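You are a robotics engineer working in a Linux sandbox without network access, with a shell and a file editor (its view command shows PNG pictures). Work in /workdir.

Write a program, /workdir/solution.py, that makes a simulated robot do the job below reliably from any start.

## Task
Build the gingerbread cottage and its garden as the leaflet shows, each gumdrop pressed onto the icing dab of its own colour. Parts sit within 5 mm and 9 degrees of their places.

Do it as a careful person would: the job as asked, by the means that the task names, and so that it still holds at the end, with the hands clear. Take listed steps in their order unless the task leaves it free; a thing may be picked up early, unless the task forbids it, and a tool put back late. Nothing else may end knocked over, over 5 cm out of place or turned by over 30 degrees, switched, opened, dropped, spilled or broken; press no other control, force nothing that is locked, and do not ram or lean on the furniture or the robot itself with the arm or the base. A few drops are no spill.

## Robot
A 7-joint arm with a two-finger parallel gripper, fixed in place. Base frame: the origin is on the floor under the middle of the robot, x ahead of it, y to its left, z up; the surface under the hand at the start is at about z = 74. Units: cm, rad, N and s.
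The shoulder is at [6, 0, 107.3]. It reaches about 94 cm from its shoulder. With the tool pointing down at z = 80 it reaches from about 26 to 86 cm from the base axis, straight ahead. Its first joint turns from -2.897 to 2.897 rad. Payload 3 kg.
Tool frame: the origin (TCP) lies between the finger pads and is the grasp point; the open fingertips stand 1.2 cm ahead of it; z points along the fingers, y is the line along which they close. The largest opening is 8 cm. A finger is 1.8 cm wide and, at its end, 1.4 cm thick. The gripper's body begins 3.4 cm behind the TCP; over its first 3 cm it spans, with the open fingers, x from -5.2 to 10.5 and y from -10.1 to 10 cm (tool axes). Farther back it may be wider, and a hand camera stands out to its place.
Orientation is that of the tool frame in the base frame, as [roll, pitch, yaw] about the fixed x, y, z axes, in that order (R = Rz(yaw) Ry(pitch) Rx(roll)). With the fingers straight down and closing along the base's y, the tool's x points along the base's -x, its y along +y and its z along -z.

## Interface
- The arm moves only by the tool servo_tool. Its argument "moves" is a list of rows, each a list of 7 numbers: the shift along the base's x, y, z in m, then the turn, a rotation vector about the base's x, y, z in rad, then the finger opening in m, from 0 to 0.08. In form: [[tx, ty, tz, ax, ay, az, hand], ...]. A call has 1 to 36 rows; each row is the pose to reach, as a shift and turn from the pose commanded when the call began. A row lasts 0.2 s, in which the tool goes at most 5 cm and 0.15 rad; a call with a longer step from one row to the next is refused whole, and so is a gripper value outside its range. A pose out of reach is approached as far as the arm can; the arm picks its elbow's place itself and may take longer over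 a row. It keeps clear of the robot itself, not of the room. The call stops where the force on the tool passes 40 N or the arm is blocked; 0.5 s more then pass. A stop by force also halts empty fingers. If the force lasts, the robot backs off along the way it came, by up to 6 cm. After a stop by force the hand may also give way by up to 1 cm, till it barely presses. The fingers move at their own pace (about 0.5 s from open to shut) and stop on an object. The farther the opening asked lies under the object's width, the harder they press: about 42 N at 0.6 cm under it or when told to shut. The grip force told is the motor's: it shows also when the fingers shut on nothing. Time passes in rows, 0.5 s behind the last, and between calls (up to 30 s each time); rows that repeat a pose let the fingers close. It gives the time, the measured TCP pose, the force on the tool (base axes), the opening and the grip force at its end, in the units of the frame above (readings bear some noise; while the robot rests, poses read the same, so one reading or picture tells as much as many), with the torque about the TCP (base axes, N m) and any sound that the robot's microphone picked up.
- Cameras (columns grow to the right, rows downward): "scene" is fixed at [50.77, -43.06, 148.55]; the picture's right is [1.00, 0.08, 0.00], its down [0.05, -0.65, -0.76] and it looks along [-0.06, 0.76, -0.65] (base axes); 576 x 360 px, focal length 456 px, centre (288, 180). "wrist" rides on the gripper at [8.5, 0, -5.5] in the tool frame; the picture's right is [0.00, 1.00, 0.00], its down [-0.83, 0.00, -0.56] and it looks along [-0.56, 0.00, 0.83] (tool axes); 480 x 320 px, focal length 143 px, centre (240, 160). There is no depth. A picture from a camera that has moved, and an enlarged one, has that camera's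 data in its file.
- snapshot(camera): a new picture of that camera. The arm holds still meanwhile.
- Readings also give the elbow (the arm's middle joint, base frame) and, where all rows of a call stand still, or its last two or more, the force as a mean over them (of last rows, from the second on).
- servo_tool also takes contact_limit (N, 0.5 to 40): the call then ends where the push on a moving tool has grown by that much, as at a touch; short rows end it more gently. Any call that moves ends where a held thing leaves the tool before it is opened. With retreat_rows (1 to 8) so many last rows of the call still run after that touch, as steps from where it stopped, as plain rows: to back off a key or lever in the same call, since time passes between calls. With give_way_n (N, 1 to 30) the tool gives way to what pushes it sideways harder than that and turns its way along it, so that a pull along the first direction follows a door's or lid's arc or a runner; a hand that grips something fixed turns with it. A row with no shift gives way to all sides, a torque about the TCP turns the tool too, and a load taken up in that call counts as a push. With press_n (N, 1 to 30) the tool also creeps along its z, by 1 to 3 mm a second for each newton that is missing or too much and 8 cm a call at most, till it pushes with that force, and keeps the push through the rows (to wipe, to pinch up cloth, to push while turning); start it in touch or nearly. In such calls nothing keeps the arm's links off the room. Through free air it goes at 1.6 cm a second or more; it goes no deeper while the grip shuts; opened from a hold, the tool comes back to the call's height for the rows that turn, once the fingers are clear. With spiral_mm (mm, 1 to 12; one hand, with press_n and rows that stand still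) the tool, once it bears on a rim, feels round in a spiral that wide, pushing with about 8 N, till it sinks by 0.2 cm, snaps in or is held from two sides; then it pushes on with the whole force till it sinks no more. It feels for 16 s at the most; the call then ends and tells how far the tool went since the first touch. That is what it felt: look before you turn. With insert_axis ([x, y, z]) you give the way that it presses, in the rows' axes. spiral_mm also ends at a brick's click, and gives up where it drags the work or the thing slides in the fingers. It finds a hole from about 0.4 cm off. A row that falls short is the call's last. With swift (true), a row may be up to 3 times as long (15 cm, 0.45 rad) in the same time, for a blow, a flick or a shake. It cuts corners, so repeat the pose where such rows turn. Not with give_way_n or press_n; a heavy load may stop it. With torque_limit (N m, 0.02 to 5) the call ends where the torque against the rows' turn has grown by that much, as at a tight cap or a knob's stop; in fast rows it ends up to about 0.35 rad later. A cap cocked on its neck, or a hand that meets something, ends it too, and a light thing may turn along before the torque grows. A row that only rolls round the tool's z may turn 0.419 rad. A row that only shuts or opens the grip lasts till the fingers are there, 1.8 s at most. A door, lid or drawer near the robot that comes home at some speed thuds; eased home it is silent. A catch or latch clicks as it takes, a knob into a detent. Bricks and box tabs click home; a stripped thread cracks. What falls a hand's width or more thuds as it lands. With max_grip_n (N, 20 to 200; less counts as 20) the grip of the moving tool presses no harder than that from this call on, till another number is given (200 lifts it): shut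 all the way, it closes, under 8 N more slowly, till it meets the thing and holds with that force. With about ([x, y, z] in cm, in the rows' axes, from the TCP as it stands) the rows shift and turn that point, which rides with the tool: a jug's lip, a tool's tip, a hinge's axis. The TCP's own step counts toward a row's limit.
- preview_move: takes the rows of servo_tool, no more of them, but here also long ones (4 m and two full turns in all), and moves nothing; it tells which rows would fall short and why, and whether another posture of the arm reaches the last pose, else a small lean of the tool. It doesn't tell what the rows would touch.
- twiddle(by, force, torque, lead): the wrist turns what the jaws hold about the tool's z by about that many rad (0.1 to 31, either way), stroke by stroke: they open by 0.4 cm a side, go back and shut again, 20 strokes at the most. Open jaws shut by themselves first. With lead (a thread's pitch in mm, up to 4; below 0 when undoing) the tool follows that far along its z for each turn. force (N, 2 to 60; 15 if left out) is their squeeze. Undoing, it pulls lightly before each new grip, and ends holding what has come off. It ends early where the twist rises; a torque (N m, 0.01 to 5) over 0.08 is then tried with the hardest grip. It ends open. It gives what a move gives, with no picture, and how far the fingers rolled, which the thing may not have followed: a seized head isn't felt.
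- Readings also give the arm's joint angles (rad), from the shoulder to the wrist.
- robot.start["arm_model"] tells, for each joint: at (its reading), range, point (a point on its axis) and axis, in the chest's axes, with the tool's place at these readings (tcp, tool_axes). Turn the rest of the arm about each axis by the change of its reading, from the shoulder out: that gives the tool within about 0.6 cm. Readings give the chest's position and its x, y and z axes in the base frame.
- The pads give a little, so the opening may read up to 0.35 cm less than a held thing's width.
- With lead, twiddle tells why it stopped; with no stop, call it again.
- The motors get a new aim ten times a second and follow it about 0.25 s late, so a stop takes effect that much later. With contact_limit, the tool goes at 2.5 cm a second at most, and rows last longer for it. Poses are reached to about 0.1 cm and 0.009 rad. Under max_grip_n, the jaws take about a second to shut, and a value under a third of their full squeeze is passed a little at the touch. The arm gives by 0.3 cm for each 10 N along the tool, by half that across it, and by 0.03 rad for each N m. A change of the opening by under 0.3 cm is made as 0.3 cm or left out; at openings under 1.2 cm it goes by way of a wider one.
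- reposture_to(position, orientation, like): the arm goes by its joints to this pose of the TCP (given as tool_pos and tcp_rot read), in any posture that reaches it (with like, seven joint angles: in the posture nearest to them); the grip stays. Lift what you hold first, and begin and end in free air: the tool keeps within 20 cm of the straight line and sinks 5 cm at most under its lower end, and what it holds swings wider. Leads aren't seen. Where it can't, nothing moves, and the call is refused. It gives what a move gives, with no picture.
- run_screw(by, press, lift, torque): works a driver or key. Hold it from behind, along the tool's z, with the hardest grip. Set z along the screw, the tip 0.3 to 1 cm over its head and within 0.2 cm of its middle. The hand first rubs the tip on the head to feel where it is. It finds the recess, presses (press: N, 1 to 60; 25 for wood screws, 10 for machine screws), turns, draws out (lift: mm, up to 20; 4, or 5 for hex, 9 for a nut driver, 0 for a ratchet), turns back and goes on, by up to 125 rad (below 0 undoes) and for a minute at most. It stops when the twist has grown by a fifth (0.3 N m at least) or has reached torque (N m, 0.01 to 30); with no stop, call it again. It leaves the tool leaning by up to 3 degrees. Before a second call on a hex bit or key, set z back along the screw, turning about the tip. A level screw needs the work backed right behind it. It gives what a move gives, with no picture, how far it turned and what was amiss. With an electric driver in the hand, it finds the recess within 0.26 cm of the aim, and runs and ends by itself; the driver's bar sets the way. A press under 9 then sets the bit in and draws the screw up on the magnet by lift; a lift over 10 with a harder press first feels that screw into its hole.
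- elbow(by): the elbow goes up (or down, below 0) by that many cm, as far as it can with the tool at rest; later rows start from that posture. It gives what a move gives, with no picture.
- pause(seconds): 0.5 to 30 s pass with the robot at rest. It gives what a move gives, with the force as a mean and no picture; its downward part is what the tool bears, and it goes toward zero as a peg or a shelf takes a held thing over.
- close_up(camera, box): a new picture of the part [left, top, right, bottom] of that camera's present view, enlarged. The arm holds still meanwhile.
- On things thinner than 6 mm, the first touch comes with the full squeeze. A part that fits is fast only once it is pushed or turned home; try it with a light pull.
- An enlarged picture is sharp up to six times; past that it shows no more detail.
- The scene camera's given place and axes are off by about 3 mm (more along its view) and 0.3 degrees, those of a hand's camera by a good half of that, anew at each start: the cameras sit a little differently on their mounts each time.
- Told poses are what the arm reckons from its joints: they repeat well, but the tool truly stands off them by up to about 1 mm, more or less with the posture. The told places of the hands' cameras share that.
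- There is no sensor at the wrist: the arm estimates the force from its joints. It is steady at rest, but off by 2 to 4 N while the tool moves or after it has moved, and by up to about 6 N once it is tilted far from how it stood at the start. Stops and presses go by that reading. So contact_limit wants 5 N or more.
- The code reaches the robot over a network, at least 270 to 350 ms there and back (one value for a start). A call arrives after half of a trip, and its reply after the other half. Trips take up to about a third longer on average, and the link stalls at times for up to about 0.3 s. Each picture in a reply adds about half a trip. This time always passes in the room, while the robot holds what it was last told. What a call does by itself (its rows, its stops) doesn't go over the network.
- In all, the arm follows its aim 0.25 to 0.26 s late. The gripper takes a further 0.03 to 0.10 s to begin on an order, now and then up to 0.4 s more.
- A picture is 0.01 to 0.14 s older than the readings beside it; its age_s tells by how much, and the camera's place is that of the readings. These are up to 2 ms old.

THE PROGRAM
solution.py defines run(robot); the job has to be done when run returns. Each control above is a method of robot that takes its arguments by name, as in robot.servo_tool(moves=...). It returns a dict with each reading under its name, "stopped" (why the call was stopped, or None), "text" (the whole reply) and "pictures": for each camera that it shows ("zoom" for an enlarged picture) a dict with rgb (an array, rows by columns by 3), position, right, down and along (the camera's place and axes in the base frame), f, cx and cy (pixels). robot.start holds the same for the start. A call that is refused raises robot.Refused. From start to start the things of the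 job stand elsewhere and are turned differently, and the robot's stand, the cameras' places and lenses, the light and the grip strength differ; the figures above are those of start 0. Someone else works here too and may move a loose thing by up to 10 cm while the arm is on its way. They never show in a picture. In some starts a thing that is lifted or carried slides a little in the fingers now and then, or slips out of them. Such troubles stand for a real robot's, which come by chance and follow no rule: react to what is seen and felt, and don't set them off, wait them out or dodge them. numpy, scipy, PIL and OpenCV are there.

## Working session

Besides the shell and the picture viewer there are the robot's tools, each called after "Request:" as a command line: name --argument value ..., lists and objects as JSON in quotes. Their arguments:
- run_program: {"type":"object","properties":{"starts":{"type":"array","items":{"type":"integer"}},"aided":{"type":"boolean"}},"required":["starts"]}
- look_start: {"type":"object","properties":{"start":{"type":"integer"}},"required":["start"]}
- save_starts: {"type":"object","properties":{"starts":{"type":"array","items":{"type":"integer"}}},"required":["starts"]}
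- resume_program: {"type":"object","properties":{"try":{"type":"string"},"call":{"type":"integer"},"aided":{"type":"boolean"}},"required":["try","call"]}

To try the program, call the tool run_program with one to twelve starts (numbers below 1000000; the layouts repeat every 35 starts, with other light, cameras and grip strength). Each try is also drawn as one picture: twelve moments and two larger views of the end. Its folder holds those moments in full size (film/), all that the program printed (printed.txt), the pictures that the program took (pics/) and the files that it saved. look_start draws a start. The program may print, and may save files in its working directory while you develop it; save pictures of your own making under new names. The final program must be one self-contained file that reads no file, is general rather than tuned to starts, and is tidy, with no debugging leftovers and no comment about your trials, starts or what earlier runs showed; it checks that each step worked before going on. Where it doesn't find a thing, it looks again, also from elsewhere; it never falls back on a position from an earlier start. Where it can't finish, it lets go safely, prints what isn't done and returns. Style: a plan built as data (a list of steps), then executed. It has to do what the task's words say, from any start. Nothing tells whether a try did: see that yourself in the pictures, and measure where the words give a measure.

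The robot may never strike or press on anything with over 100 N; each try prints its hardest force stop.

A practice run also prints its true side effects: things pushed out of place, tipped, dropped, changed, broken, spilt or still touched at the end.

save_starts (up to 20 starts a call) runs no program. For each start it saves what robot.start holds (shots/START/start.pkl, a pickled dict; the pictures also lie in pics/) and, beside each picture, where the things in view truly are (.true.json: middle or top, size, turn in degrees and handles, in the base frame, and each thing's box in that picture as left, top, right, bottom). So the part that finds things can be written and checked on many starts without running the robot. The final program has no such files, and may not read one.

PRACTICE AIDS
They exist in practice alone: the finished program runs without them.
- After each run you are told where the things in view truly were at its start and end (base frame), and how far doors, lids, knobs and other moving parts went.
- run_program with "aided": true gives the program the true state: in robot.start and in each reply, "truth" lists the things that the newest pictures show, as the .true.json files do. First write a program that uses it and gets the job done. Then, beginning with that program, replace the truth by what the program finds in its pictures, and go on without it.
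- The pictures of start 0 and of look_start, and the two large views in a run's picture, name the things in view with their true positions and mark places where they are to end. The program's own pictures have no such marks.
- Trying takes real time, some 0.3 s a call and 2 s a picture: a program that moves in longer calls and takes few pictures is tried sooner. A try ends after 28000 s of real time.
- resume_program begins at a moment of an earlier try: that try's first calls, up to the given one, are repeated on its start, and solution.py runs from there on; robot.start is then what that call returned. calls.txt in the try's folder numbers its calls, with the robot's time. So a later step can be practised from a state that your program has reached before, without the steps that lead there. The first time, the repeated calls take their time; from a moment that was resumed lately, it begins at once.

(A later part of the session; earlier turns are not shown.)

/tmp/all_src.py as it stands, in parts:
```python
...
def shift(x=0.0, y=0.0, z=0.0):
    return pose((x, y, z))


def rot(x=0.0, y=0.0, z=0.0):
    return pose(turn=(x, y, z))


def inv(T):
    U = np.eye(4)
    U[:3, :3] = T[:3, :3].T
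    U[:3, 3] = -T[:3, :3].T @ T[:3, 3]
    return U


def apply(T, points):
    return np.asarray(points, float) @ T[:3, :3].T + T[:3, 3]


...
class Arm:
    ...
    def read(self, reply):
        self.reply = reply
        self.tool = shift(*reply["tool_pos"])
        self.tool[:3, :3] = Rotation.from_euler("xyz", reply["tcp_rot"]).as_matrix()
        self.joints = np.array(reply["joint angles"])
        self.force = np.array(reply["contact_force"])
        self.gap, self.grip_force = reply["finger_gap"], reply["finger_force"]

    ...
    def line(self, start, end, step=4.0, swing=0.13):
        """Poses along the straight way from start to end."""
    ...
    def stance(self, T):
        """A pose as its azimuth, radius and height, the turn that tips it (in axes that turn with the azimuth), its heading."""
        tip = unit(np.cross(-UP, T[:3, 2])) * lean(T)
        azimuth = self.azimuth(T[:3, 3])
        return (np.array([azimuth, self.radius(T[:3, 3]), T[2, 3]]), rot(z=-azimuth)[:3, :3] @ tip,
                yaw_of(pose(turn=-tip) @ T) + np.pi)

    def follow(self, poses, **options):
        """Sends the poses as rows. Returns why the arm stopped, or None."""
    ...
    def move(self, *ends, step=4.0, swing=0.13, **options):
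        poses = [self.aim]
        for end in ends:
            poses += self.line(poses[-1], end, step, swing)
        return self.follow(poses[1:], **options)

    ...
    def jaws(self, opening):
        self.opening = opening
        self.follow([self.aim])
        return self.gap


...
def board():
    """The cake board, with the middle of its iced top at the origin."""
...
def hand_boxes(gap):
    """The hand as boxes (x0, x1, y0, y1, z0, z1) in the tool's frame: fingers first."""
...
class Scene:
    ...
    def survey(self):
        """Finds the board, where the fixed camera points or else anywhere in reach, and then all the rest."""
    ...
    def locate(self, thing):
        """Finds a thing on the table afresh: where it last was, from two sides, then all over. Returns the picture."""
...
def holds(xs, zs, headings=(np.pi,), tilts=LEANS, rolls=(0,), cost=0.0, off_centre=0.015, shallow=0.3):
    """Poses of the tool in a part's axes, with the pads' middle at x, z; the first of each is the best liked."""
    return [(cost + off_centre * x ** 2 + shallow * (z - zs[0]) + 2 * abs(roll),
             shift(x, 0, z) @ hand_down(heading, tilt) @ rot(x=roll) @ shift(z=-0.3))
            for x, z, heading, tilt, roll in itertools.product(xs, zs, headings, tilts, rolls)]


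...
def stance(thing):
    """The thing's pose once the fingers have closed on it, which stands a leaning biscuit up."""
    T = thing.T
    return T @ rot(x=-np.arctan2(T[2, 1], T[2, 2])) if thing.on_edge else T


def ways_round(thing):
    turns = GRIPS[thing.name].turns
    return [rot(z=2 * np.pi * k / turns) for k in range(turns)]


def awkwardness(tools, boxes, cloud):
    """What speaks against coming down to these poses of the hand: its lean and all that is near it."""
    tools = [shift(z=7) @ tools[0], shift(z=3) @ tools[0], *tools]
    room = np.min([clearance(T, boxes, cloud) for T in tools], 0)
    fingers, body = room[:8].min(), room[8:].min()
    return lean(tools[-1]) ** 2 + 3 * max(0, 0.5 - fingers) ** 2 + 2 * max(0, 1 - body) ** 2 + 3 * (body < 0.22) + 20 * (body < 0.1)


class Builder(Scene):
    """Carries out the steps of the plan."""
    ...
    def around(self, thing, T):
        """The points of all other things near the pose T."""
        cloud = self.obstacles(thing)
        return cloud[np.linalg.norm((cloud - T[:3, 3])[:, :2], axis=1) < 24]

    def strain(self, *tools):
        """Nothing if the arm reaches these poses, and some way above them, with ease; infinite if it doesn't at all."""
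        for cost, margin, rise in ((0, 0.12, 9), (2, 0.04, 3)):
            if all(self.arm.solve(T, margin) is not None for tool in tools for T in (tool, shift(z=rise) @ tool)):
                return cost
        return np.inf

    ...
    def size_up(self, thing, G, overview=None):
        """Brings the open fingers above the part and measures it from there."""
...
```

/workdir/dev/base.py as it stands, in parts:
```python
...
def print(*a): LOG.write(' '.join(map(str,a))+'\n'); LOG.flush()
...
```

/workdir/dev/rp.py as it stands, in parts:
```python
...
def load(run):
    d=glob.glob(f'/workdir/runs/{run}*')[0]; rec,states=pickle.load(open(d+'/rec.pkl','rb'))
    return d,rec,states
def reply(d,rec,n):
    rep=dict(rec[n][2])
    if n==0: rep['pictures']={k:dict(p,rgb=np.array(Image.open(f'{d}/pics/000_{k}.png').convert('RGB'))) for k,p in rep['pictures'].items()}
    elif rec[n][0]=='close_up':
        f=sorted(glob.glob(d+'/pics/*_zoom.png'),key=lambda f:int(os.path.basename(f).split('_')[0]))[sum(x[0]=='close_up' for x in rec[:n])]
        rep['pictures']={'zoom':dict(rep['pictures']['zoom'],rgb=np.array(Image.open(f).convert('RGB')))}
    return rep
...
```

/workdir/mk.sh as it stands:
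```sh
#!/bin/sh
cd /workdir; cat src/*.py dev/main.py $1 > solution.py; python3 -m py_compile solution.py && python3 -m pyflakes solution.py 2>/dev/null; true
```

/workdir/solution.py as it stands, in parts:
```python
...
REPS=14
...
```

```bash
cd /workdir && for s in 135 146 181 182 185 187; do echo $s; awk '{print $1,$4,$5,$6,$7}' runs/119_start$s/stat.txt | head -6 | tr '\n' '|'; echo; done; python3 - <<'E'
import pickle
for s in (181,182,185):
    rec,_=pickle.load(open(f'/workdir/runs/119_start{s}/rec.pkl','rb'))
    r=rec[0][2]
    if s==181: print(r.keys()); print(r['text'][:1500])
    print([ (round(kw['moves'][-1][6]*100,2),r['finger_gap'],r['finger_force']) for k,kw,r in rec[1:40] if k=='servo_tool' and len(kw['moves'])==1])
E
cat > dev/x_weak.py <<'E'

def _run(robot):
    b=Builder(robot); arm=b.arm; b.survey(); rng=np.random.default_rng(int(robot.start['tool_pos'][0]*100)+SEED)
    out=open('stat.txt','w'); queue=list(LIST)
    BASE={'wall':dict(z=6.35,t=.6),'window gable':dict(z=8.7),'doorway gable':dict(z=8.7),'pointed tree':dict(z=8.2),'forked tree':dict(z=7.2),'door':dict(z=4.7),'fence':dict(z=3.6)}
    def parse(thing,a):
        o=dict(x=0,t=0,o=1.5,m=1.0,a=.43,h=np.pi,w=0,r=0,y=0,k=0,b=0,d=.1,u=0,g=0,n=REPS); o.update(BASE[thing.name]); o.update({w[0]:float(w[1:]) for w in a.split(',')})
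        return o,holds([o['x']],[o['z']+o['u']],(o['h'],),[o['t']])[0][1]
    def bench(thing):
        try:
            ov=b.locate(thing.carrier); cloud=b.around(thing,thing.T)
            def one(T): return b.strain(T)+awkwardness([T],hand_boxes(1.5),cloud)
            G=parse(thing,queue[0])[1]
            thing.T=thing.T@min(ways_round(thing),key=lambda turn: one(stance(thing)@turn@G))
            b.size_up(thing,G,ov)
        except Exception as e: out.write(f'skip {thing.name} {e}\n'); return
        tool=stance(thing)@G; arm.heard=''
        arm.move(shift(z=3)@tool,shift(z=2)@tool,step=1.5)
        if arm.move(tool,step=.6,contact_limit=8): arm.move(shift(z=4)@tool); return
        P=stance(thing); X=False; first=True
        while queue and not X:
          a=queue.pop(0); o,G=parse(thing,a)
          for n in range(int(o['n'])):
            at=shift(*apply(G,[0,0,.3])); s=rng.choice([-1,1])
            nat=P@shift(*rng.normal(0,[.05,.03,.02]))@at@rot(*rng.normal(0,.002,3))@inv(at)@G
            T=nat@shift(y=o['y']*s)@shift(z=.3)@rot(x=o['r']*s,z=o['w']*s)@shift(z=-.3)
            if o['k'] and not first:
                arm.opening=1.5; arm.follow([arm.aim,arm.aim,*arm.line(arm.aim,shift(z=4)@T,2.0)]); arm.jaws(0); arm.jaws(1.5)
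                arm.follow([*arm.line(arm.aim,shift(z=2)@T,2.0),*arm.line(shift(z=2)@T,T,.6)])
            first=False
            arm.opening=o['o']; arm.follow([arm.aim,arm.aim,*arm.line(arm.aim,T,.8),T])
            if 'crash' in arm.heard: out.write(f'before {a}\n'); X=True; break
            if o['m']: arm.jaws(o['m'])
            if 'crash' in arm.heard: out.write(f'mid {a} {arm.gap}\n'); X=True; break
            g0=arm.gap; t0=arm.reply['clock']; CLOSE(arm,o)
            X='crash' in arm.heard
            out.write(f"{thing.name.split()[0]} {n} {a} {g0} {arm.gap} {arm.grip_force} {arm.reply['clock']-t0:.1f} {int(X)}\n"); out.flush()
            if X: break
            if o['y'] or o['r'] or o['w']: arm.move(nat)
        arm.jaws(1.5); arm.move(shift(z=4)@arm.aim,step=1.2)
    for name in PARTS:
        for thing in [t for t in b.things if t.name==name]:
            if queue: bench(thing)
def CLOSE(arm,o):
    if o['b']==9: arm.opening=o['a']; return arm.follow([shift(z=-o['d'])@arm.aim])
    if o['g']: arm.opening=o['a']; return arm.follow([arm.aim],max_grip_n=o['g'])
    return arm.jaws(o['a'])
SEED=0; REPS=4; PARTS=('wall','window gable','doorway gable')
E
cat > dev/st6.py <<'E'
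import sys,glob
for r in sys.argv[1:]:
  for d in sorted(glob.glob(f'/workdir/runs/{r}*')):
    print(d[-12:])
    L=[l.split() for l in open(d+'/stat.txt')]; cur=[]
    def flush():
        if cur: print('  ',cur[0][0][:5],cur[0][2],' '.join(f"{w[3][-3:]}>{w[4][1:]}/{w[5]}"+(f"X(t{w[6]})" if w[7]=='1' else '') for w in cur[-4:]),f'n{len(cur)}')
    for w in L:
        if len(w)!=8 or w[0]=='skip': flush(); cur=[]; print('  ',' '.join(w)[:60]); continue
        if w[1]=='0': flush(); cur=[]
        cur.append(w)
    flush()
E
cat > /tmp/x.py <<'E'
LIST=['m.76,a.45','u.55','y.15','m.70,a.39','a.475','u.75','r.08','w.03']
E
./mk.sh "dev/x_weak.py /tmp/x.py"
```

```text
135
wall 1.01 0.6 5.1 1.0|wall 1.01 0.6 5.3 1.0|wall 1.01 0.6 5.9 1.1|wall 1.01 0.6 5.6 1.1|wall 1.01 0.6 5.7 1.1|wall 1.01 0.6 5.5 1.0|
146
wall 0.99 0.61 4.9 1.1|wall 0.99 0.61 5.6 1.3|wall 0.99 0.61 7.6 1.2|wall 0.99 0.61 5.3 1.3|wall 0.99 0.61 4.9 1.1|wall 0.99 0.61 5.1 1.1|
181
wall 0.99 0.61 7.5 1.1|wall 0.99 0.61 8.2 1.3|wall 0.99 0.61 8.2 1.3|wall 0.99 0.61 8.0 1.3|wall 0.99 0.61 7.5 1.3|wall 0.99 0.61 8.1 1.3|
182
wall 1.0 0.41 0.1 1.2|wall 1.0 0.59 7.8 1.2|wall 0.97 0.41 0.1 1.4|window 1.0 0.41 0.0 1.4|doorway 1.0 0.59 13.1 1.7|
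185
wall 0.99 0.42 0.1 1.7|wall 0.99 0.42 0.1 1.3|window 0.99 0.42 0.1 1.5|doorway 0.99 0.61 8.4 1.8|
187
wall 1.0 0.6 6.5 1.3|wall 1.0 0.6 6.5 1.2|wall 1.0 0.6 6.5 1.3|wall 1.0 0.6 6.6 1.2|wall 1.0 0.6 6.9 1.3|wall 1.0 0.6 6.8 1.3|
dict_keys(['stopped', 'text', 'clock', 'tool_pos', 'tcp_rot', 'contact_force', 'ft_torque', 'finger_gap', 'finger_force', 'joint angles', 'elbow', 'chest position', 'chest axes', 'truth', 'pictures', 'arm_model'])
clock: 0.0
tool_pos: [36.94, 31.43, 100.86]
tcp_rot: [3.141, 0.0, -3.142]
contact_force: [0.0, 0.0, 0.0]
ft_torque: [0.0, 0.0, 0.0]
finger_gap: 8.0
finger_force: 0.0
joint angles: [0.775, -0.237, 0.017, 2.506, 0.005, 0.871, 0.789]
elbow: [6.29, 0.51, 139.99]
chest position: [-0.01, 0.0, 107.31]
chest axes: [[1.0, 0.0, 0.0], [0.0, 1.0, 0.0], [0.0, 0.0, 1.0]]
[(3.0, 3.02, 0.2), (3.0, 3.02, 0.0), (0.0, 0.0, 28.0), (1.5, 1.5, 0.1), (1.0, 0.99, 0.0), (0.43, 0.61, 7.5), (1.0, 0.99, 0.1), (0.43, 0.61, 8.2), (1.0, 0.99, 0.1), (0.43, 0.61, 8.2), (1.0, 0.99, 0.0), (0.43, 0.61, 8.0)]
[(8.0, 7.99, 0.1), (3.0, 3.0, 0.1), (3.0, 3.0, 0.1), (0.0, 0.0, 33.2), (1.5, 1.51, 0.1), (1.0, 1.0, 0.2), (0.43, 0.41, 0.1), (1.5, 1.51, 0.1), (0.0, 0.0, 33.2), (1.5, 1.51, 0.0)]
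[(8.0, 8.02, 0.0), (3.0, 3.04, 0.0), (3.0, 3.04, 0.0), (0.0, 0.0, 19.8), (1.5, 1.48, 0.0), (1.0, 0.99, 0.1), (0.43, 0.42, 0.1), (1.5, 1.48, 0.0), (0.0, 0.0, 21.7), (1.5, 1.48, 0.0)]
```

Request:
run_program --starts '[182,185]' --aided true

```text
start 182: the program ran to its end; ended at 173 s after 86 calls; force stops 0; side effects: gb wall0 broken; gb gable0 broken; gb wall1 broken; gb gable1 broken; picture: runs/120_start182/film.png
truly, at the start (base frame, cm): iced cake board middle [42.8, 43.3, 75.1], turned -51.0 degrees; gingerbread side wall middle [24.8, 60.1, 78.2], turned 39.0 degrees; doorway gable middle [20.1, 66.0, 79.7], turned 39.0 degrees; gingerbread roof panel middle [-1.6, 68.9, 75.0], turned -123.0 degrees; gingerbread fence middle [67.7, 30.5, 76.9], turned 41.0 degrees; gingerbread side wall middle [27.2, 57.1, 78.2], turned 39.0 degrees; window gable middle [22.4, 63.0, 79.7], turned 39.0 degrees; gingerbread roof panel middle [13.4, 79.7, 75.0], turned -24.0 degrees; gingerbread fence middle [70.1, 27.8, 76.9], turned 41.0 degrees; forked tree half middle [77.2, 19.6, 78.8], turned 41.0 degrees; pointed tree half middle [74.8, 22.4, 79.1], turned 41.0 degrees; red gingerbread door middle [72.5, 25.1, 77.3], turned 41.0 degrees; wafer roll middle [77.1, 8.7, 74.7], turned 158.0 degrees; red gumdrop middle [69.1, 3.1, 75.0], turned -178.0 degrees; yellow gumdrop middle [37.1, 25.6, 75.0], turned -160.0 degrees; green gumdrop middle [56.9, 13.6, 75.5], turned -89.0 degrees
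truly, at the end (base frame, cm): iced cake board middle [42.8, 43.3, 75.1], turned -51.0 degrees; gingerbread side wall middle [357.4, -1665.2, -5996.6], turned 39.0 degrees; doorway gable middle [20.1, 66.0, 79.7], turned 39.0 degrees; gingerbread roof panel middle [-1.6, 68.9, 75.0], turned -123.0 degrees; gingerbread fence middle [67.7, 30.5, 76.9], turned 41.0 degrees; gingerbread side wall middle [74.6, -1948.1, -5996.6], turned 38.0 degrees; window gable middle [3.9, -2018.8, -5995.1], turned 39.0 degrees; gingerbread roof panel middle [13.4, 79.7, 75.0], turned -24.0 degrees; gingerbread fence middle [70.1, 27.8, 76.9], turned 41.0 degrees; forked tree half middle [77.2, 19.6, 78.8], turned 41.0 degrees; pointed tree half middle [74.8, 22.4, 79.1], turned 41.0 degrees; red gingerbread door middle [72.5, 25.1, 77.3], turned 41.0 degrees; wafer roll middle [77.1, 8.7, 74.7], turned 158.0 degrees; red gumdrop middle [69.1, 3.1, 75.0], turned -178.0 degrees; yellow gumdrop middle [37.1, 25.6, 75.0], turned -160.0 degrees; green gumdrop middle [56.9, 13.6, 75.5], turned -89.0 degrees

start 185: the program ran to its end; ended at 164 s after 87 calls; force stops 0; side effects: gb wall0 broken; gb gable0 broken; gb wall1 broken; gb gable1 broken; picture: runs/120_start185/film.png
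truly, at the start (base frame, cm): iced cake board middle [52.9, -3.9, 75.1], turned 15.0 degrees; gingerbread side wall middle [65.4, 21.4, 78.2], turned 11.0 degrees; doorway gable middle [63.9, 28.8, 79.7], turned 11.0 degrees; gingerbread roof panel middle [47.5, 44.9, 75.0], turned 154.0 degrees; gingerbread fence middle [62.9, -31.6, 76.9], turned 5.0 degrees; gingerbread side wall middle [66.1, 17.7, 78.2], turned 11.0 degrees; window gable middle [64.6, 25.1, 79.7], turned 11.0 degrees; gingerbread roof panel middle [44.7, 24.3, 75.0], turned -116.0 degrees; gingerbread fence middle [63.2, -35.2, 76.9], turned 5.0 degrees; forked tree half middle [64.0, -45.9, 78.8], turned 5.0 degrees; pointed tree half middle [63.8, -42.3, 79.1], turned 5.0 degrees; red gingerbread door middle [63.5, -38.7, 77.3], turned 5.0 degrees; wafer roll middle [39.2, -29.3, 74.7], turned -167.0 degrees; red gumdrop middle [51.2, -26.9, 75.5], turned -154.0 degrees; yellow gumdrop middle [77.1, -31.1, 75.0], turned -33.0 degrees; green gumdrop middle [72.3, -24.5, 75.0], turned 178.0 degrees
truly, at the end (base frame, cm): iced cake board middle [52.9, -3.9, 75.1], turned 15.0 degrees; gingerbread side wall middle [-930.0, -1435.0, -5996.6], turned 11.0 degrees; doorway gable middle [63.8, 28.8, 79.7], turned 11.0 degrees; gingerbread roof panel middle [47.5, 44.9, 75.0], turned 154.0 degrees; gingerbread fence middle [62.9, -31.6, 76.9], turned 5.0 degrees; gingerbread side wall middle [-1330.0, -1435.0, -5996.6], turned 11.0 degrees; window gable middle [-1430.0, -1435.0, -5995.1], turned 11.0 degrees; gingerbread roof panel middle [44.7, 24.3, 75.0], turned -116.0 degrees; gingerbread fence middle [63.2, -35.2, 76.9], turned 5.0 degrees; forked tree half middle [64.0, -45.9, 78.8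], turned 5.0 degrees; pointed tree half middle [63.8, -42.3, 79.1], turned 5.0 degrees; red gingerbread door middle [63.5, -38.7, 77.3], turned 5.0 degrees; wafer roll middle [39.2, -29.3, 74.7], turned -167.0 degrees; red gumdrop middle [51.2, -26.9, 75.5], turned -154.0 degrees; yellow gumdrop middle [77.1, -31.1, 75.0], turned -33.0 degrees; green gumdrop middle [72.3, -24.5, 75.0], turned 178.0 degrees
```

```bash
cd /workdir && python3 dev/st6.py 120
```

```text
120_start182
   wall m.76,a.45 .81>.59/9.2 .81>.59/9.6 .81>.41/0.0X(t1.2) n3
   wall u.55 1.0>.57/7.8 .97>.41/0.0X(t1.3) n2
   windo y.15 1.0>.41/0.1X(t1.5) n1
   doorw m.70,a.39 .59>.59/17.0X(t1.9) n1
120_start185
   wall m.76,a.45 0.8>.61/6.0 0.8>.61/7.0 0.8>.61/5.6 0.8>.42/0.0X(t1.5) n4
   wall u.55 .99>.61/5.1 .99>.42/0.1X(t1.3) n2
   windo y.15 .99>.0/5.5X(t1.0) n1
   doorw m.70,a.39 .61>.61/10.8X(t1.7) n1
```

```bash
cd /workdir && cat dev/x_seq.py; for d in $(ls -d runs/0[89]* runs/1[01]* | sort); do f=$d/printed.txt; if [ -s $f ] && ! grep -q "Stopped" $f; then echo "$(basename $d): $(head -c 420 $f | tr '\n' ' ')"; fi; done | head -60; ls dev
```

```text
import sys
SEQ=sys.argv[1]
open('/workdir/solution.py','w').write('''
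def run(robot):
    t=[robot.start['clock']]
    for s in %r.split():
        kw={}; 
        if 'g' in s: s,g=s.split('g'); kw['max_grip_n']=float(g)
        v=[float(x) for x in s.split(',')]; d=(v[1:]+[0]*6)[:6]
        r=robot.servo_tool(moves=[[d[0]/100,d[1]/100,d[2]/100,d[3],d[4],d[5],v[0]/100]],**kw)
        x='crash' in r['text']
        print(f"{s}{kw.get('max_grip_n','')}:{r['finger_gap']}/{r['finger_force']}/{r['clock']-t[0]:.1f}{'X'*x}",end=' ' if v[0]>.55 else ' | '); t[0]=r['clock']
        if x: break
'''%SEQ)
080_start146: (0.49,) 0.61 4.9 1.3  | 
081_start135: (0.49,) 0.6 5.6 1.4  | 
082_start146: (0.46,) 0.65 23.8 1.1 CRASH | 
085_start146: V 0 pause:0.99/0.1/3.9 0.46:0.65/24.3/1.5X 
086_start146: V 1 0.46:0.65/24.6/1.1X 
087_start146: V 2 0.47:0.65/23.8/1.1X 
088_start146: V 3 1.5:1.5/0.1/1.1 1.0:0.99/0.1/1.3 0.46:0.65/24.3/1.3X 
089_start146: [0.12]:0.61/4.9/1.1 [-0.12]:0.61/4.7/1.1 [0.04]:0.61/5.0/1.2 [0.04]:0.61/5.6/1.1 [-0.3]:0.61/5.5/1.3 [0.06]:0.61/4.5/1.4 [-0.06]:0.61/5.3/1.3 []:0.75/20.4/1.1X 
090_start146: z-.3: 1 -2 -30 0.65/24X |
091_start146: c.03: 0 -1 1 0.61/5 |c-.03: 1 -2 -2 0.61/5 |c.03: -1 -2 -2 0.61/5 |c.03: -1 -3 -1 0.61/5 |c.03: -1 -3 -1 0.61/5 |c-.02: 0 -1 2 0.61/5 |c-.02: 0 -1 2 0.61/5 |c-.02: 1 -2 2 0.61/5 |c.02: 0 -1 2 0.61/4 |c.02: 1 -1 2 0.61/5 |c.01: 2 -2 -5 0.61/5 |c.01: 2 -2 -5 0.61/5 |c-.01: 2 -2 -4 0.61/5 |c-.01: 2 -2 -4 0.61/5 |c0: 2 -3 -4 0.61/5 |c0: 2 -3 -4 0.61/4 |c0: 2 -3 -4 0.61/5 |c0: 2 -3 -4 0.61/5 |c0: 2 -3 -4 0.61/5 |c0: 2 -3 
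092_start135: c.03: 4 6 0 0.6/6 |c-.03: 2 6 -2 0.62/5 |c.03: 5 7 0 0.6/5 |c.03: 5 7 0 0.6/4 |c.03: 5 7 0 0.6/5 |c-.02: 6 7 0 0.6/5 |c-.02: 6 7 0 0.6/6 |c-.02: 6 7 0 0.6/6 |c.02: 5 8 0 0.6/5 |c.02: 5 8 0 0.6/5 |c.01: 4 2 -8 0.6/5 |c.01: 4 2 -8 0.6/5 |c-.01: 5 1 -8 0.6/5 |c-.01: 5 1 -8 0.6/5 |c0: 5 2 -8 0.6/6 |c0: 5 2 -8 0.6/5 |c0: 6 1 -8 0.6/6 |c0: 6 2 -9 0.6/6 |c0: 6 2 -8 0.6/6 |c0: 6 2 -9 0.6/6 |
094_start146:  (8,) 0.46 {} 7.96>0.44/1.5 7.99>0.44/1.5 7.96>0.51/1.5  (8,) 0.46 {'max_grip_n': 20} 7.96>0.41/3.3 7.96>0.37/3.5 7.96>0.37/4.0  (8,) 0.46 {'mv': True} 7.99>0.44/1.3 7.96>0.37/1.5 7.96>0.37/1.6  (8,) 0.46 {'mv': True, 'max_grip_n': 20} 7.99>3.30/1.5 7.96>5.58/1.1 7.99>3.37/1.6  (8,) 0 {'mv': True} 7.99>0.00/1.6 7.99>0.00/1.6 7.99>0.00/1.6  (8,) 0 {'mv': True, 'max_grip_n': 20} 7.99>5.61/1.1 7.99>3.23/1.6 7.96>3.30/1.
095_start146: bench 0.65/24/1.1X (1.5, 1.0) 0.48/0/1.5X 
096_start119: 1.11 0.46 20 0.66/1.0 0.55/1.8 0.51/1.2 0.63/1.0 1.22 0.46 20 0.70/1.7 0.61/1.6 0.61/1.7 0.70/2.2 1.27 0.46 20 0.79/1.0 0.57/1.7 0.48/1.9 0.53/1.7 1.44 0.46 20 0.43/1.2 0.48/1.5 0.70/1.8 0.73/1.2 1.51 0.46 20 0.49/1.3 0.40/1.2 0.42/1.6 0.43/1.2 1.60 0.46 20 0.68/1.2 0.49/1.2 0.61/1.3 0.49/1.8 1.69 0.46 20 0.79/1.2 0.78/1.3 0.75/1.2 0.40/1.4 1.81 0.46 20 0.81/1.2 0.82/1.2 0.40/2.0 0.82/1.3 2.06 0.46 20 0.46/1.4 0.42/2
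098_start146: (0, 0, -0.8) [ 0.   -0.04 -0.78] 0.61 5.3 False 
099_start146: (0, 0, -1.7) [-0.02 -0.07 -1.72] 0.61 4.8 False 
101_start146: (0.65, 23.8, 1.0999999999999943, True) (1.5, 0.1, 1.1999999999999886, False) (0.61, 22.8, 1.0999999999999943, False) (1.5,) 0.46 0.41/0/1.4 0.37/0/1.3 0.37/0/1.3 0.37/0/1.1 0.54/0/1.1 0.51/0/1.4 0.41/0/1.1 0.41/0/1.0 0.44/0/1.2 0.48/0/1.3 0.54/0/1.3 0.51/0/1.1 0.41/0/1.1 0.41/0/1.3 0.41/0/1.2 0.41/0/1.2 0.44/0/1.3 0.48/0/1.3 0.37/0/1.3 0.51/0/1.3 0.44/0/1.4 0.48/0/1.4 0.37/0/1.2 0.37/0/1.3 0.54/0/1.1 0.51/0/1.5 0.37/
112_start146: 1.5:1.5/0.1/1.1 0.8:0.82/0.1/1.3 .43:0.61/7.7/1.7 | 1.5:1.5/0.1/1.3 0.8:0.82/0.1/1.2 .43:0.75/20.7/1.6X | 
113_start146: 1.5:1.5/0.1/1.1 1.0:0.99/0.1/1.3 .4320.0:0.65/24.3/1.3X | 
115_start182: x.4,z.2: y-0.01 0.59/8.3 | x-.3,z.1: y-0.02 0.41/0.0X | 
116_start185: x.4,z.2: y0.05 0.61/5.3 | x-.3,z.1: y0.01 0.42/0.1X | 
117_start187: x.4,z.2: y-0.06 0.6/6.7 | x-.3,z.1: y-0.06 0.6/6.4 | z0: y-0.06 0.6/6.4 | z0: y-0.05 0.6/6.2 | 
118_start181: x.4,z.2: y-0.05 0.74/18.7X | 
an.py
an2.py
an3.py
an4.py
an5.py
an6.py
b1.py
b2.py
b3.py
b4.py
base.py
c1.py
c2.py
cal1.py
cal2.py
cal3.py
ch.py
ch2.py
col1.py
d1.py
d2.py
d3.py
ds.py
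e1.py
e2.py
e3.py
e_tmp.py
ed.py
f1.py
f2.py
first2.py
g1.py
g2.py
g3.py
g4.py
g5.py
g6.py
g7.py
g8.py
h1.py
h2.py
h3.py
hook.py
j1.py
j2.py
j3.py
j4.py
k1.py
l1.py
l2.py
lib.py
ls.sh
main.py
mkres.py
mont.py
o1.py
o2.py
o3.py
o4.py
p1.py
p2.py
p3.py
p4.py
p5.py
p6.py
p7.py
p8.py
q1.py
r1.py
r2.py
r3.py
res.sh
rp.py
s1.py
s2.py
s3.py
s4.py
s5.py
sl.py
st.py
st2.py
st3.py
st4.py
st5.py
st6.py
sum.py
t1.py
t2.py
t3.py
t4.py
t5.py
t6.py
tools.py
tr.py
v1.py
var.txt
w1.py
w2.py
w3.py
x_air.py
x_bend.py
x_bend2.py
x_drift.py
x_fence.py
x_grip.py
x_miss.py
x_miss2.py
x_press.py
x_probe.py
x_push.py
x_rack.py
x_replay.py
x_replay2.py
x_scan.py
x_seq.py
x_stat.py
x_stat2.py
x_touch.py
x_weak.py
x_whip.py
z1.py
z2.py
z3.py
```

```bash
cd /workdir && python3 - <<'E'
s=open('dev/x_weak.py').read()
s=s.replace("g0=arm.gap; t0","g0=f'{arm.gap}/{arm.grip_force}'; t0")
s=s.replace("    for name in PARTS:","""    for seq in AIR:
        line=''
        for o in seq:
            t0=arm.reply['clock']; arm.jaws(o); line+=f"{o}:{arm.gap}/{arm.reply['clock']-t0:.1f} "
        print(line)
    for name in PARTS:""").replace("SEED=0;","SEED=0; AIR=[];")
s=s.replace("            if o['m']: arm.jaws(o['m'])","            if o['p']: arm.jaws(o['p'])\n            if o['m']: arm.jaws(o['m'])").replace("u=0,g=0,","u=0,g=0,p=0,")
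open('dev/x_weak.py','w').write(s)
s=open('dev/st6.py').read()
s=s.replace("w[3][-3:]","w[3]")
open('dev/st6.py','w').write(s)
E
cat > /tmp/x.py <<'E'
LIST=['p1.0,m.66,a.28','m.70,a.28','p1.0,m.66,a.2','m.76,a.45,u.8','m.76,a.45,u.55','m.76,a.45,g20']
AIR=[(0,1.5,1.0,.66,.28,1.5,1.0,.66,.34,1.5,1.0,.6,.2),(0,1.5,.7,.38,1.5,.7,.3,1.5,.9,.5,1.5,.85,.52),(0,.7,.38,0,.8,.46,0,.9,.46,0,1.1,.46,0,1.2,.46),(0,1.5,1.3,.43,1.5,1.2,.75,.43,1.5,1.4,.75,.43,1.6,.75,.43)]
E
./mk.sh "dev/x_weak.py /tmp/x.py"
```

```text
(no output)
```

Request:
run_program --starts '[182,185]' --aided true

```text
start 182: the program ran to its end; ended at 224 s after 139 calls; force stops 0; side effects: gb wall0 broken; gb gable0 broken; gb wall1 broken; gb gable1 broken; picture: runs/121_start182/film.png
truly, at the start (base frame, cm): iced cake board middle [42.8, 43.3, 75.1], turned -51.0 degrees; gingerbread side wall middle [24.8, 60.1, 78.2], turned 39.0 degrees; doorway gable middle [20.1, 66.0, 79.7], turned 39.0 degrees; gingerbread roof panel middle [-1.6, 68.9, 75.0], turned -123.0 degrees; gingerbread fence middle [67.7, 30.5, 76.9], turned 41.0 degrees; gingerbread side wall middle [27.2, 57.1, 78.2], turned 39.0 degrees; window gable middle [22.4, 63.0, 79.7], turned 39.0 degrees; gingerbread roof panel middle [13.4, 79.7, 75.0], turned -24.0 degrees; gingerbread fence middle [70.1, 27.8, 76.9], turned 41.0 degrees; forked tree half middle [77.2, 19.6, 78.8], turned 41.0 degrees; pointed tree half middle [74.8, 22.4, 79.1], turned 41.0 degrees; red gingerbread door middle [72.5, 25.1, 77.3], turned 41.0 degrees; wafer roll middle [77.1, 8.7, 74.7], turned 158.0 degrees; red gumdrop middle [69.1, 3.1, 75.0], turned -178.0 degrees; yellow gumdrop middle [37.1, 25.6, 75.0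], turned -160.0 degrees; green gumdrop middle [56.9, 13.6, 75.5], turned -89.0 degrees
truly, at the end (base frame, cm): iced cake board middle [42.8, 43.3, 75.1], turned -51.0 degrees; gingerbread side wall middle [357.4, -1665.2, -5996.6], turned 39.0 degrees; doorway gable middle [20.1, 66.0, 79.7], turned 39.0 degrees; gingerbread roof panel middle [-1.6, 68.9, 75.0], turned -123.0 degrees; gingerbread fence middle [67.7, 30.5, 76.9], turned 41.0 degrees; gingerbread side wall middle [74.6, -1948.1, -5996.6], turned 39.0 degrees; window gable middle [3.9, -2018.8, -5995.1], turned 39.0 degrees; gingerbread roof panel middle [13.4, 79.7, 75.0], turned -24.0 degrees; gingerbread fence middle [70.1, 27.8, 76.9], turned 41.0 degrees; forked tree half middle [77.2, 19.6, 78.8], turned 41.0 degrees; pointed tree half middle [74.8, 22.4, 79.1], turned 41.0 degrees; red gingerbread door middle [72.5, 25.1, 77.3], turned 41.0 degrees; wafer roll middle [77.1, 8.7, 74.7], turned 158.0 degrees; red gumdrop middle [69.1, 3.1, 75.0], turned -178.0 degrees; yellow gumdrop middle [37.1, 25.6, 75.0], turned -160.0 degrees; green gumdrop middle [56.9, 13.6, 75.5], turned -89.0 degrees
0:0.0/8.3 1.5:1.51/1.2 1.0:1.0/1.0 0.66:0.59/1.5 0.28:0.32/1.4 1.5:1.51/1.2 1.0:1.03/1.2 0.66:0.62/1.2 0.34:0.43/1.5 1.5:1.51/1.2 1.0:1.03/1.2 0.6:0.57/1.4 0.2:0.14/1.4 
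0:0.0/1.5 1.5:1.51/1.2 0.7:0.59/1.2 0.38:0.35/1.2 1.5:1.46/1.0 0.7:0.73/1.2 0.3:0.24/1.3 1.5:1.54/1.2 0.9:0.86/1.4 0.5:0.51/1.2 1.5:1.51/1.2 0.85:0.84/1.2 0.52:0.46/1.4 
0:0.0/1.2 0.7:0.59/1.2 0.38:0.38/1.2 0:0.0/1.0 0.8:0.81/1.2 0.46:0.46/1.5 0:0.0/1.2 0.9:1.0/1.1 0.46:0.41/1.2 0:0.0/1.2 1.1:1.11/1.2 0.46:0.41/1.2 0:0.0/1.2 1.2:1.19/1.2 0.46:0.41/1.2 
0:0.0/1.1 1.5:1.51/1.2 1.3:1.19/1.5 0.43:0.41/1.4 1.5:1.51/1.0 1.2:1.19/1.5 0.75:0.81/0.9 0.43:0.38/1.5 1.5:1.46/1.2 1.4:1.46/1.0 0.75:0.76/1.0 0.43:0.46/1.4 1.6:1.57/1.2 0.75:0.73/1.2 0.43:0.46/1.4

start 185: the program ran to its end; ended at 286 s after 152 calls; force stops 0; side effects: gb wall1 broken; picture: runs/121_start185/film.png
truly, at the start (base frame, cm): iced cake board middle [52.9, -3.9, 75.1], turned 15.0 degrees; gingerbread side wall middle [65.4, 21.4, 78.2], turned 11.0 degrees; doorway gable middle [63.9, 28.8, 79.7], turned 11.0 degrees; gingerbread roof panel middle [47.5, 44.9, 75.0], turned 154.0 degrees; gingerbread fence middle [62.9, -31.6, 76.9], turned 5.0 degrees; gingerbread side wall middle [66.1, 17.7, 78.2], turned 11.0 degrees; window gable middle [64.6, 25.1, 79.7], turned 11.0 degrees; gingerbread roof panel middle [44.7, 24.3, 75.0], turned -116.0 degrees; gingerbread fence middle [63.2, -35.2, 76.9], turned 5.0 degrees; forked tree half middle [64.0, -45.9, 78.8], turned 5.0 degrees; pointed tree half middle [63.8, -42.3, 79.1], turned 5.0 degrees; red gingerbread door middle [63.5, -38.7, 77.3], turned 5.0 degrees; wafer roll middle [39.2, -29.3, 74.7], turned -167.0 degrees; red gumdrop middle [51.2, -26.9, 75.5], turned -154.0 degrees; yellow gumdrop middle [77.1, -31.1, 75.0], turned -33.0 degrees; green gumdrop middle [72.3, -24.5, 75.0], turned 178.0 degrees
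truly, at the end (base frame, cm): iced cake board middle [52.9, -3.9, 75.1], turned 15.0 degrees; gingerbread side wall middle [65.4, 21.4, 78.2], turned 11.0 degrees; doorway gable middle [63.9, 28.8, 79.7], turned 11.0 degrees; gingerbread roof panel middle [47.5, 44.9, 75.0], turned 154.0 degrees; gingerbread fence middle [62.9, -31.6, 76.9], turned 5.0 degrees; gingerbread side wall middle [-1330.0, -1435.0, -5996.6], turned 11.0 degrees; window gable middle [64.6, 25.1, 79.7], turned 11.0 degrees; gingerbread roof panel middle [44.7, 24.3, 75.0], turned -116.0 degrees; gingerbread fence middle [63.2, -35.2, 76.9], turned 5.0 degrees; forked tree half middle [64.0, -45.9, 78.8], turned 5.0 degrees; pointed tree half middle [63.8, -42.3, 79.1], turned 5.0 degrees; red gingerbread door middle [63.5, -38.7, 77.3], turned 5.0 degrees; wafer roll middle [39.2, -29.3, 74.7], turned -167.0 degrees; red gumdrop middle [51.2, -26.9, 75.5], turned -154.0 degrees; yellow gumdrop middle [77.1, -31.1, 75.0], turned -33.0 degrees; green gumdrop middle [72.3, -24.5, 75.0], turned 178.0 degrees
0:0.0/8.5 1.5:1.48/1.3 1.0:0.99/1.0 0.66:0.61/1.6 0.28:0.19/2.0 1.5:1.48/1.3 1.0:0.99/1.3 0.66:0.68/1.5 0.34:0.3/1.5 1.5:1.52/1.3 1.0:1.03/1.2 0.6:0.57/1.2 0.2:0.19/1.5 
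0:0.0/1.1 1.5:1.48/1.2 0.7:0.61/1.2 0.38:0.38/1.5 1.5:1.48/1.2 0.7:0.8/1.3 0.3:0.3/1.3 1.5:1.48/1.2 0.9:0.99/1.3 0.5:0.57/1.2 1.5:1.44/1.2 0.85:0.91/1.3 0.52:0.46/1.2 
0:0.0/1.2 0.7:0.61/1.2 0.38:0.42/1.6 0:0.0/1.5 0.8:0.8/1.2 0.46:0.38/1.3 0:0.0/1.0 0.9:0.99/1.0 0.46:0.42/1.2 0:0.0/1.1 1.1:1.1/1.0 0.46:0.42/1.3 0:0.0/1.0 1.2:1.22/1.2 0.46:0.42/1.2 
0:0.0/1.0 1.5:1.48/1.4 1.3:1.22/1.6 0.43:0.42/1.1 1.5:1.48/1.4 1.2:1.22/1.0 0.75:0.8/1.3 0.43:0.42/1.5 1.5:1.48/1.2 1.4:1.48/1.1 0.75:0.8/1.2 0.43:0.38/1.2 1.6:1.6/1.1 0.75:0.76/1.2 0.43:0.53/1.5
```

```bash
cd /workdir && python3 dev/st6.py 121
```

```text
121_start182
   wall p1.0,m.66,a.28 0.65/0.1>.19/0.0X(t1.6) n1
   wall m.70,a.28 0.62/0.1>.19/0.0X(t1.4) n1
   windo p1.0,m.66,a.2 0.65/0.0>.0/8.4X(t1.3) n1
   doorw m.76,a.45,u.8 0.81/0.1>.59/8.4 0.78/0.0>.57/9.5 0.78/0.0>.57/9.1X(t1.5) n3
121_start185
   wall p1.0,m.66,a.28 0.61/0.3>.19/0.0X(t1.6) n1
   skip wall the big rack isn't in sight
   skip window gable the big rack isn't in sight
   skip doorway gable the big rack isn't in sight
```

```bash
cd /workdir && cat /tmp/q6.py; python3 /tmp/q6.py 2>&1 | tail -45
```

```text
import pickle,glob,sys,collections,numpy as np
# all real closures on walls and gables, by layout
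S=collections.defaultdict(list)
for d in sorted(glob.glob('/workdir/runs/*')):
    r=int(d.split('/')[-1][:3])
    try: L=open(d+'/log.txt').read().split('\n'); rec,_=pickle.load(open(d+'/rec.pkl','rb'))
    except Exception: continue
    if not any('=== STEP' in l for l in L) or r<30 or r==83: continue
    name=None;k=0
    for i,l in enumerate(L):
        w=l.split()
        if len(w)>2 and w[1]=='===': name=w[3]; k+=1
        if len(w)>2 and w[1]=='gripped' and k<=4:
            n=int(w[0]); rp=rec[n][2]; pr=rec[n-1][2]
            S[int(d.split('start')[1])%35,k].append((d.split('/')[-1].replace('_start','/'),'crash' in rp['text'],pr['tool_pos'],pr['tcp_rot'],rp['finger_force'],rp['finger_gap']))
for k in sorted(S):
    if any(v[1] for v in S[k]):
        print(k)
        for v in S[k]: print('   ',*v)
(6, 4)
    030/76 False [75.35, 32.9, 84.31] [-3.138, 0.0, 3.107] 5.9 0.59
    040/111 False [77.22, -35.05, 82.65] [3.14, 0.002, 3.088] 5.9 0.59
    077/146 True [75.17, 33.13, 83.85] [-3.14, 0.002, 3.121] 23.9 0.65
    114/181 True [75.17, 33.07, 83.85] [3.138, 0.004, 3.116] 32.4 0.77
(7, 1)
    037/112 False [27.03, 57.15, 81.91] [3.14, 0.0, 0.674] 6.6 0.58
    038/112 False [27.05, 57.15, 81.88] [3.136, 0.0, 0.674] 6.6 0.58
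    039/112 False [27.05, 57.15, 81.87] [3.142, -0.003, 0.677] 6.3 0.58
    039/112 False [26.88, 57.25, 82.05] [-3.14, -0.197, 0.679] 7.0 0.58
    040/112 False [27.0, 57.17, 81.86] [3.136, 0.0, 0.67] 6.6 0.58
    041/112 False [27.07, 57.19, 81.9] [3.142, -0.004, 0.674] 6.7 0.58
    041/112 False [27.09, 57.21, 81.85] [3.14, -0.003, -2.468] 6.5 0.58
    077/147 False [26.98, 56.97, 81.45] [3.14, 0.601, -2.473] 4.5 0.6
    114/182 True [26.98, 57.03, 81.39] [3.138, 0.598, -2.475] 0.0 0.41
(10, 1)
    042/115 False [66.08, 17.71, 81.86] [3.14, -0.002, 0.19] 7.2 0.57
    114/185 True [66.27, 17.65, 81.39] [-3.133, 0.599, 0.204] 0.1 0.42
(12, 4)
    042/117 False [18.14, 78.22, 83.8] [3.141, 0.0, -2.667] 6.8 0.6
    114/187 True [18.03, 78.41, 83.78] [3.138, -0.005, -2.66] 32.0 0.62
(14, 3)
    042/119 False [24.26, 76.78, 83.76] [3.14, -0.15, 0.745] 7.8 0.6
    042/119 False [24.41, 76.78, 83.97] [3.14, -0.147, 0.744] 8.0 0.6
    042/119 True [24.62, 76.71, 83.95] [3.14, -0.131, 0.75] 0.0 0.4
    045/154 False [24.46, 76.85, 83.79] [3.137, -0.148, 0.75] 7.0 0.6
    114/189 False [24.53, 76.88, 83.8] [-3.14, -0.148, 0.754] 6.3 0.59
(18, 4)
    045/123 True [28.61, 77.54, 83.79] [-3.141, -0.146, 0.587] 24.0 0.65
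(30, 1)
    068/135 True [37.29, 55.9, 81.43] [3.14, 0.595, 0.955] 0.0 0.41
    103/170 False [37.4, 55.84, 81.38] [-3.135, 0.6, 0.961] 7.3 0.61
```

```bash
cd /workdir && for s in 135 146 181 187; do echo $s; awk '{printf "%s>%s/%s/%s ", substr($4,length($4)-1),substr($5,3),$6,$7}' runs/119_start$s/stat.txt | cut -c1-900; echo; done; python3 - <<'E'
import pickle,glob
for d in sorted(glob.glob('/workdir/runs/114*')+glob.glob('/workdir/runs/103*')):
    rec,_=pickle.load(open(d+'/rec.pkl','rb'))
    L=[(round(kw['moves'][-1][6]*100,2),r['finger_gap'],r['finger_force'],'crash' in r['text']) for k,kw,r in rec[1:] if k=='servo_tool' and len(kw['moves'])==1]
    cl=[r['clock'] for k,kw,r in rec if 'clock' in r]
    z=[(rec[i][0]) for i in range(len(rec))]
    print(d[-12:],'shut',[f for a,g,f,x in L if a==0][:2],'grip',' '.join(f"{f}{'X'*x}" for a,g,f,x in L if .4<a<.5),'roof',[f for a,g,f,x in L if a==1.44])
E
```

```text
135
01>6/5.1/1.0 01>6/5.3/1.0 01>6/5.9/1.1 01>6/5.6/1.1 01>6/5.7/1.1 01>6/5.5/1.0 01>6/5.5/1.0 01>6/5.0/1.5 01>6/5.0/1.3 01>6/5.5/1.1 01>6/5.6/1.2 01>6/5.6/1.2 01>6/5.0/1.2 01>6/5.9/1.2 01>6/5.9/1.3 01>6/6.1/1.2 01>6/5.4/1.1 01>6/5.7/1.1 01>6/4.8/1.2 01>6/5.9/1.1 01>6/5.1/1.0 01>6/5.4/1.2 01>6/5.7/1.3 01>6/5.8/1.2 01>6/5.1/1.0 01>6/5.7/1.0 01>6/5.3/1.1 01>6/5.8/1.3 01>6/5.3/1.2 01>6/5.5/1.2 01>6/5.3/1.2 01>6/5.4/1.2 01>6/5.9/1.3 01>6/5.5/1.3 01>6/5.2/1.3 01>6/5.1/1.1 01>6/5.7/1.2 01>6/5.5/1.2 01>6/5.7/1.1 01>6/5.6/1.2 01>6/5.4/1.3 01>6/5.9/1.2 01>67/25.1/1.4 

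146
99>61/4.9/1.1 99>61/5.6/1.3 99>61/7.6/1.2 99>61/5.3/1.3 99>61/4.9/1.1 99>61/5.1/1.1 99>61/5.7/1.3 99>61/4.9/1.3 99>61/4.8/1.2 99>61/7.5/1.3 99>61/7.3/1.3 99>61/7.8/1.1 99>58/4.4/1.1 99>61/5.8/1.1 99>61/4.7/1.4 99>61/5.0/1.1 99>61/5.4/1.3 99>61/5.0/1.3 99>61/4.7/1.2 99>61/7.7/1.1 99>61/7.0/1.3 99>61/7.4/1.7 99>61/7.5/1.3 99>61/7.0/1.2 99>61/7.3/1.2 99>61/7.3/1.1 99>61/7.1/1.4 99>61/7.1/1.3 99>61/5.3/1.2 99>61/7.2/1.1 99>61/7.8/1.1 99>61/7.8/1.2 99>61/5.1/1.1 99>61/5.6/1.2 99>61/5.4/1.3 99>61/5.2/1.0 99>61/7.6/1.3 99>61/4.9/1.0 99>61/5.3/1.3 99>61/7.9/1.3 99>61/7.5/1.1 99>61/7.8/1.2 99>61/4.4/1.3 99>61/7.3/1.2 99>61/7.7/1.1 99>75/21.2/1.1 

181
99>61/7.5/1.1 99>61/8.2/1.3 99>61/8.2/1.3 99>61/8.0/1.3 99>61/7.5/1.3 99>61/8.1/1.3 99>61/7.8/1.1 99>61/7.7/1.3 99>61/8.1/1.3 99>61/8.2/1.2 99>61/7.5/1.1 99>61/7.9/1.1 99>61/8.1/1.1 99>61/8.0/1.1 99>61/7.9/1.3 99>61/8.4/1.3 99>61/7.6/1.1 99>59/7.1/1.1 98>61/6.4/1.3 99>61/8.1/1.1 99>61/7.8/1.2 99>61/8.0/1.2 99>61/7.8/1.3 99>61/7.9/1.3 99>59/7.4/1.3 98>61/9.2/1.5 99>61/7.8/1.2 99>61/7.7/1.1 99>61/7.8/1.3 99>61/7.5/1.4 99>61/7.3/1.3 99>61/7.8/1.3 99>61/7.8/1.4 99>61/7.8/1.5 99>61/7.7/1.3 99>61/7.8/1.3 99>61/7.8/1.1 99>61/7.7/1.3 99>61/8.0/1.1 99>61/8.1/1.2 99>61/7.5/1.2 99>61/8.1/1.2 99>61/7.1/1.2 99>61/7.5/1.3 99>61/7.5/1.3 99>61/7.6/1.3 99>61/7.9/1.1 99>61/7.4/1.3 99>61/7.7/1.1 99>61/7.6/1.3 99>61/7.9/1.1 99>61/7.2/1.1 99>61/8.1/1.3 99>61/7.4/1.3 99>61/7.1/1.1 99>61/7.9/1.3 

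187
.0>6/6.5/1.3 .0>6/6.5/1.2 .0>6/6.5/1.3 .0>6/6.6/1.2 .0>6/6.9/1.3 .0>6/6.8/1.3 .0>6/6.8/1.2 .0>6/6.3/1.2 .0>6/6.5/1.2 .0>6/6.2/1.2 .0>6/6.6/1.0 .0>6/6.5/1.0 .0>6/6.8/1.2 .0>6/6.7/1.3 .0>6/6.7/1.2 .0>6/6.9/1.3 .0>6/6.3/1.2 .0>6/7.2/1.3 .0>6/6.5/1.2 .0>6/6.0/1.3 .0>6/6.6/1.3 .0>6/6.7/1.3 .0>6/6.4/1.2 .0>6/6.4/1.2 .0>6/6.3/1.2 .0>6/6.8/1.2 .0>6/6.5/1.1 .0>6/6.8/1.2 .0>6/6.9/1.2 .0>6/6.9/1.3 .0>6/6.3/1.2 .0>6/6.8/1.2 .0>6/6.7/1.1 .0>6/6.5/1.2 .0>6/6.7/1.2 .0>6/6.5/1.1 .0>6/6.4/1.2 .0>6/6.4/1.2 .0>6/6.7/1.2 .0>6/6.5/1.1 .0>6/7.0/1.2 .0>6/6.7/1.2 .0>6/6.6/1.3 .0>6/6.5/1.2 .0>6/6.1/1.0 .0>6/6.3/1.2 .0>6/6.9/1.0 .0>6/6.2/1.0 .0>6/6.9/1.2 .0>6/6.4/1.2 .0>6/6.8/1.2 .0>6/6.3/1.2 .0>6/6.4/1.2 .0>6/6.5/1.2 .0>6/6.4/1.0 .0>6/6.8/1.2 

103_start168 shut [32.7, 32.5] grip 8.4 8.7 8.5 8.7 7.8 8.8 8.2 8.7 8.2 8.2 8.1 38.2X roof [8.3, 8.3]
103_start169 shut [18.8, 18.4] grip 5.5 4.6 4.9 4.8 4.6 5.0 4.3 4.8 5.2 4.7 4.6 roof [8.1, 7.3]
103_start170 shut [30.4, 30.6] grip 7.3 7.8 7.7 8.1 7.6 5.8 7.4 8.1 7.8 7.9 7.3 7.7 roof [11.6, 11.0, 11.9]
103_start171 shut [31.3, 32.8] grip 8.7 8.5 8.8 8.7 8.2 9.2 8.3 7.6 8.4 7.5 8.1 7.8 8.8 7.7 roof [12.8, 12.9]
103_start172 shut [24.9, 26.2] grip 6.5 5.9 6.6 6.5 6.4 6.4 6.0 6.6 6.4 6.8 6.6 6.8 6.7 roof [10.8, 10.8]
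103_start173 shut [16.3, 18.7] grip 5.1 4.8 4.4 5.2 4.6 4.8 4.1 4.5 4.3 4.9 5.1 22.6X 22.6 roof [8.1, 7.5]
103_start174 shut [30.8, 31.5] grip 7.7 8.3 8.1 7.8 8.6 7.7 8.3 6.7 7.8 7.6 8.5 8.3 8.4 8.1 roof [13.0, 12.9]
103_start175 shut [27.6, 31.2] grip 7.4 6.9 8.2 8.0 7.8 7.9 6.0 7.0 7.7 7.6 7.9 5.9 5.4 8.2 7.7 7.7 7.3 roof [7.8, 7.6]
103_start176 shut [18.8, 18.2] grip 4.6 4.9 4.5 4.8 3.9 5.5 4.7 4.9 4.6 4.6 4.8 roof [4.3, 4.9]
103_start177 shut [18.7, 18.8] grip 4.6 4.5 4.8 5.1 5.0 4.4 5.5 4.5 5.2 5.5 5.2 4.8 roof [9.1, 8.0]
114_start178 shut [25.2, 25.2] grip 6.4 6.1 6.1 6.3 6.6 6.6 5.9 6.0 6.0 6.3 6.8 6.3 6.9 roof [6.5, 6.2, 6.0]
114_start179 shut [29.4, 31.8] grip 8.4 7.5 8.3 8.1 8.4 8.3 7.1 roof [8.2, 3.9]
114_start180 shut [26.9, 29.8] grip 7.5 7.6 7.1 7.6 6.9 7.3 5.8 7.3 6.9 7.4 7.1 7.4 7.7 roof [7.8, 7.7]
114_start181 shut [28.0, 30.5] grip 7.6 7.5 7.4 7.0 32.4X roof []
114_start182 shut [33.8] grip 0.0X roof []
114_start183 shut [22.0, 22.8] grip 5.8 5.5 5.3 5.4 5.6 4.6 6.1 5.7 5.8 5.7 5.6 6.2 roof [5.7, 5.6, 6.0]
114_start184 shut [18.5, 18.8] grip 4.9 4.8 4.2 4.6 4.8 roof []
114_start185 shut [19.8] grip 0.1X roof []
114_start186 shut [32.0, 33.9] grip 9.1 8.2 9.3 9.1 9.2 7.1 8.6 8.1 8.2 8.7 8.2 8.4 roof [14.5, 13.4]
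114_start187 shut [25.7, 25.4] grip 6.9 6.4 7.2 6.8 32.0X roof []
114_start188 shut [25.7, 30.0] grip 8.1 7.7 7.8 7.2 8.1 7.8 6.6 7.4 7.3 7.0 7.4 8.1 7.3 roof [7.5, 7.6]
114_start189 shut [23.4, 23.0] grip 6.6 6.4 6.3 6.3 6.4 5.0 6.1 5.6 6.1 6.0 6.0 6.1 roof [7.0, 6.0, 6.0]
```

```bash
cd /workdir && python3 - <<'E'
s=open('dev/x_weak.py').read()
s=s.replace("ov=b.locate(thing.carrier); cloud","ov=None if thing.carrier in seen else b.locate(thing.carrier); seen.append(thing.carrier); cloud")
s=s.replace("queue=list(LIST)","seen=[]; queue=list(LIST if isinstance(LIST,list) else LIST[min(LIST,key=lambda k:abs(k-b.board.T[1,3]))])")
open('dev/x_weak.py','w').write(s)
E
cat > /tmp/x.py <<'E'
REPS=6
LIST={43:['u-1.2','a.51','m.76,a.5','m.66,a.35','r.08','w.03','b9'],-4:['a.51','u-1.2','r.09','m0,g20','m.66,a.35','w.03','b9']}
E
./mk.sh "dev/x_weak.py /tmp/x.py"
```

```text
(no output)
```

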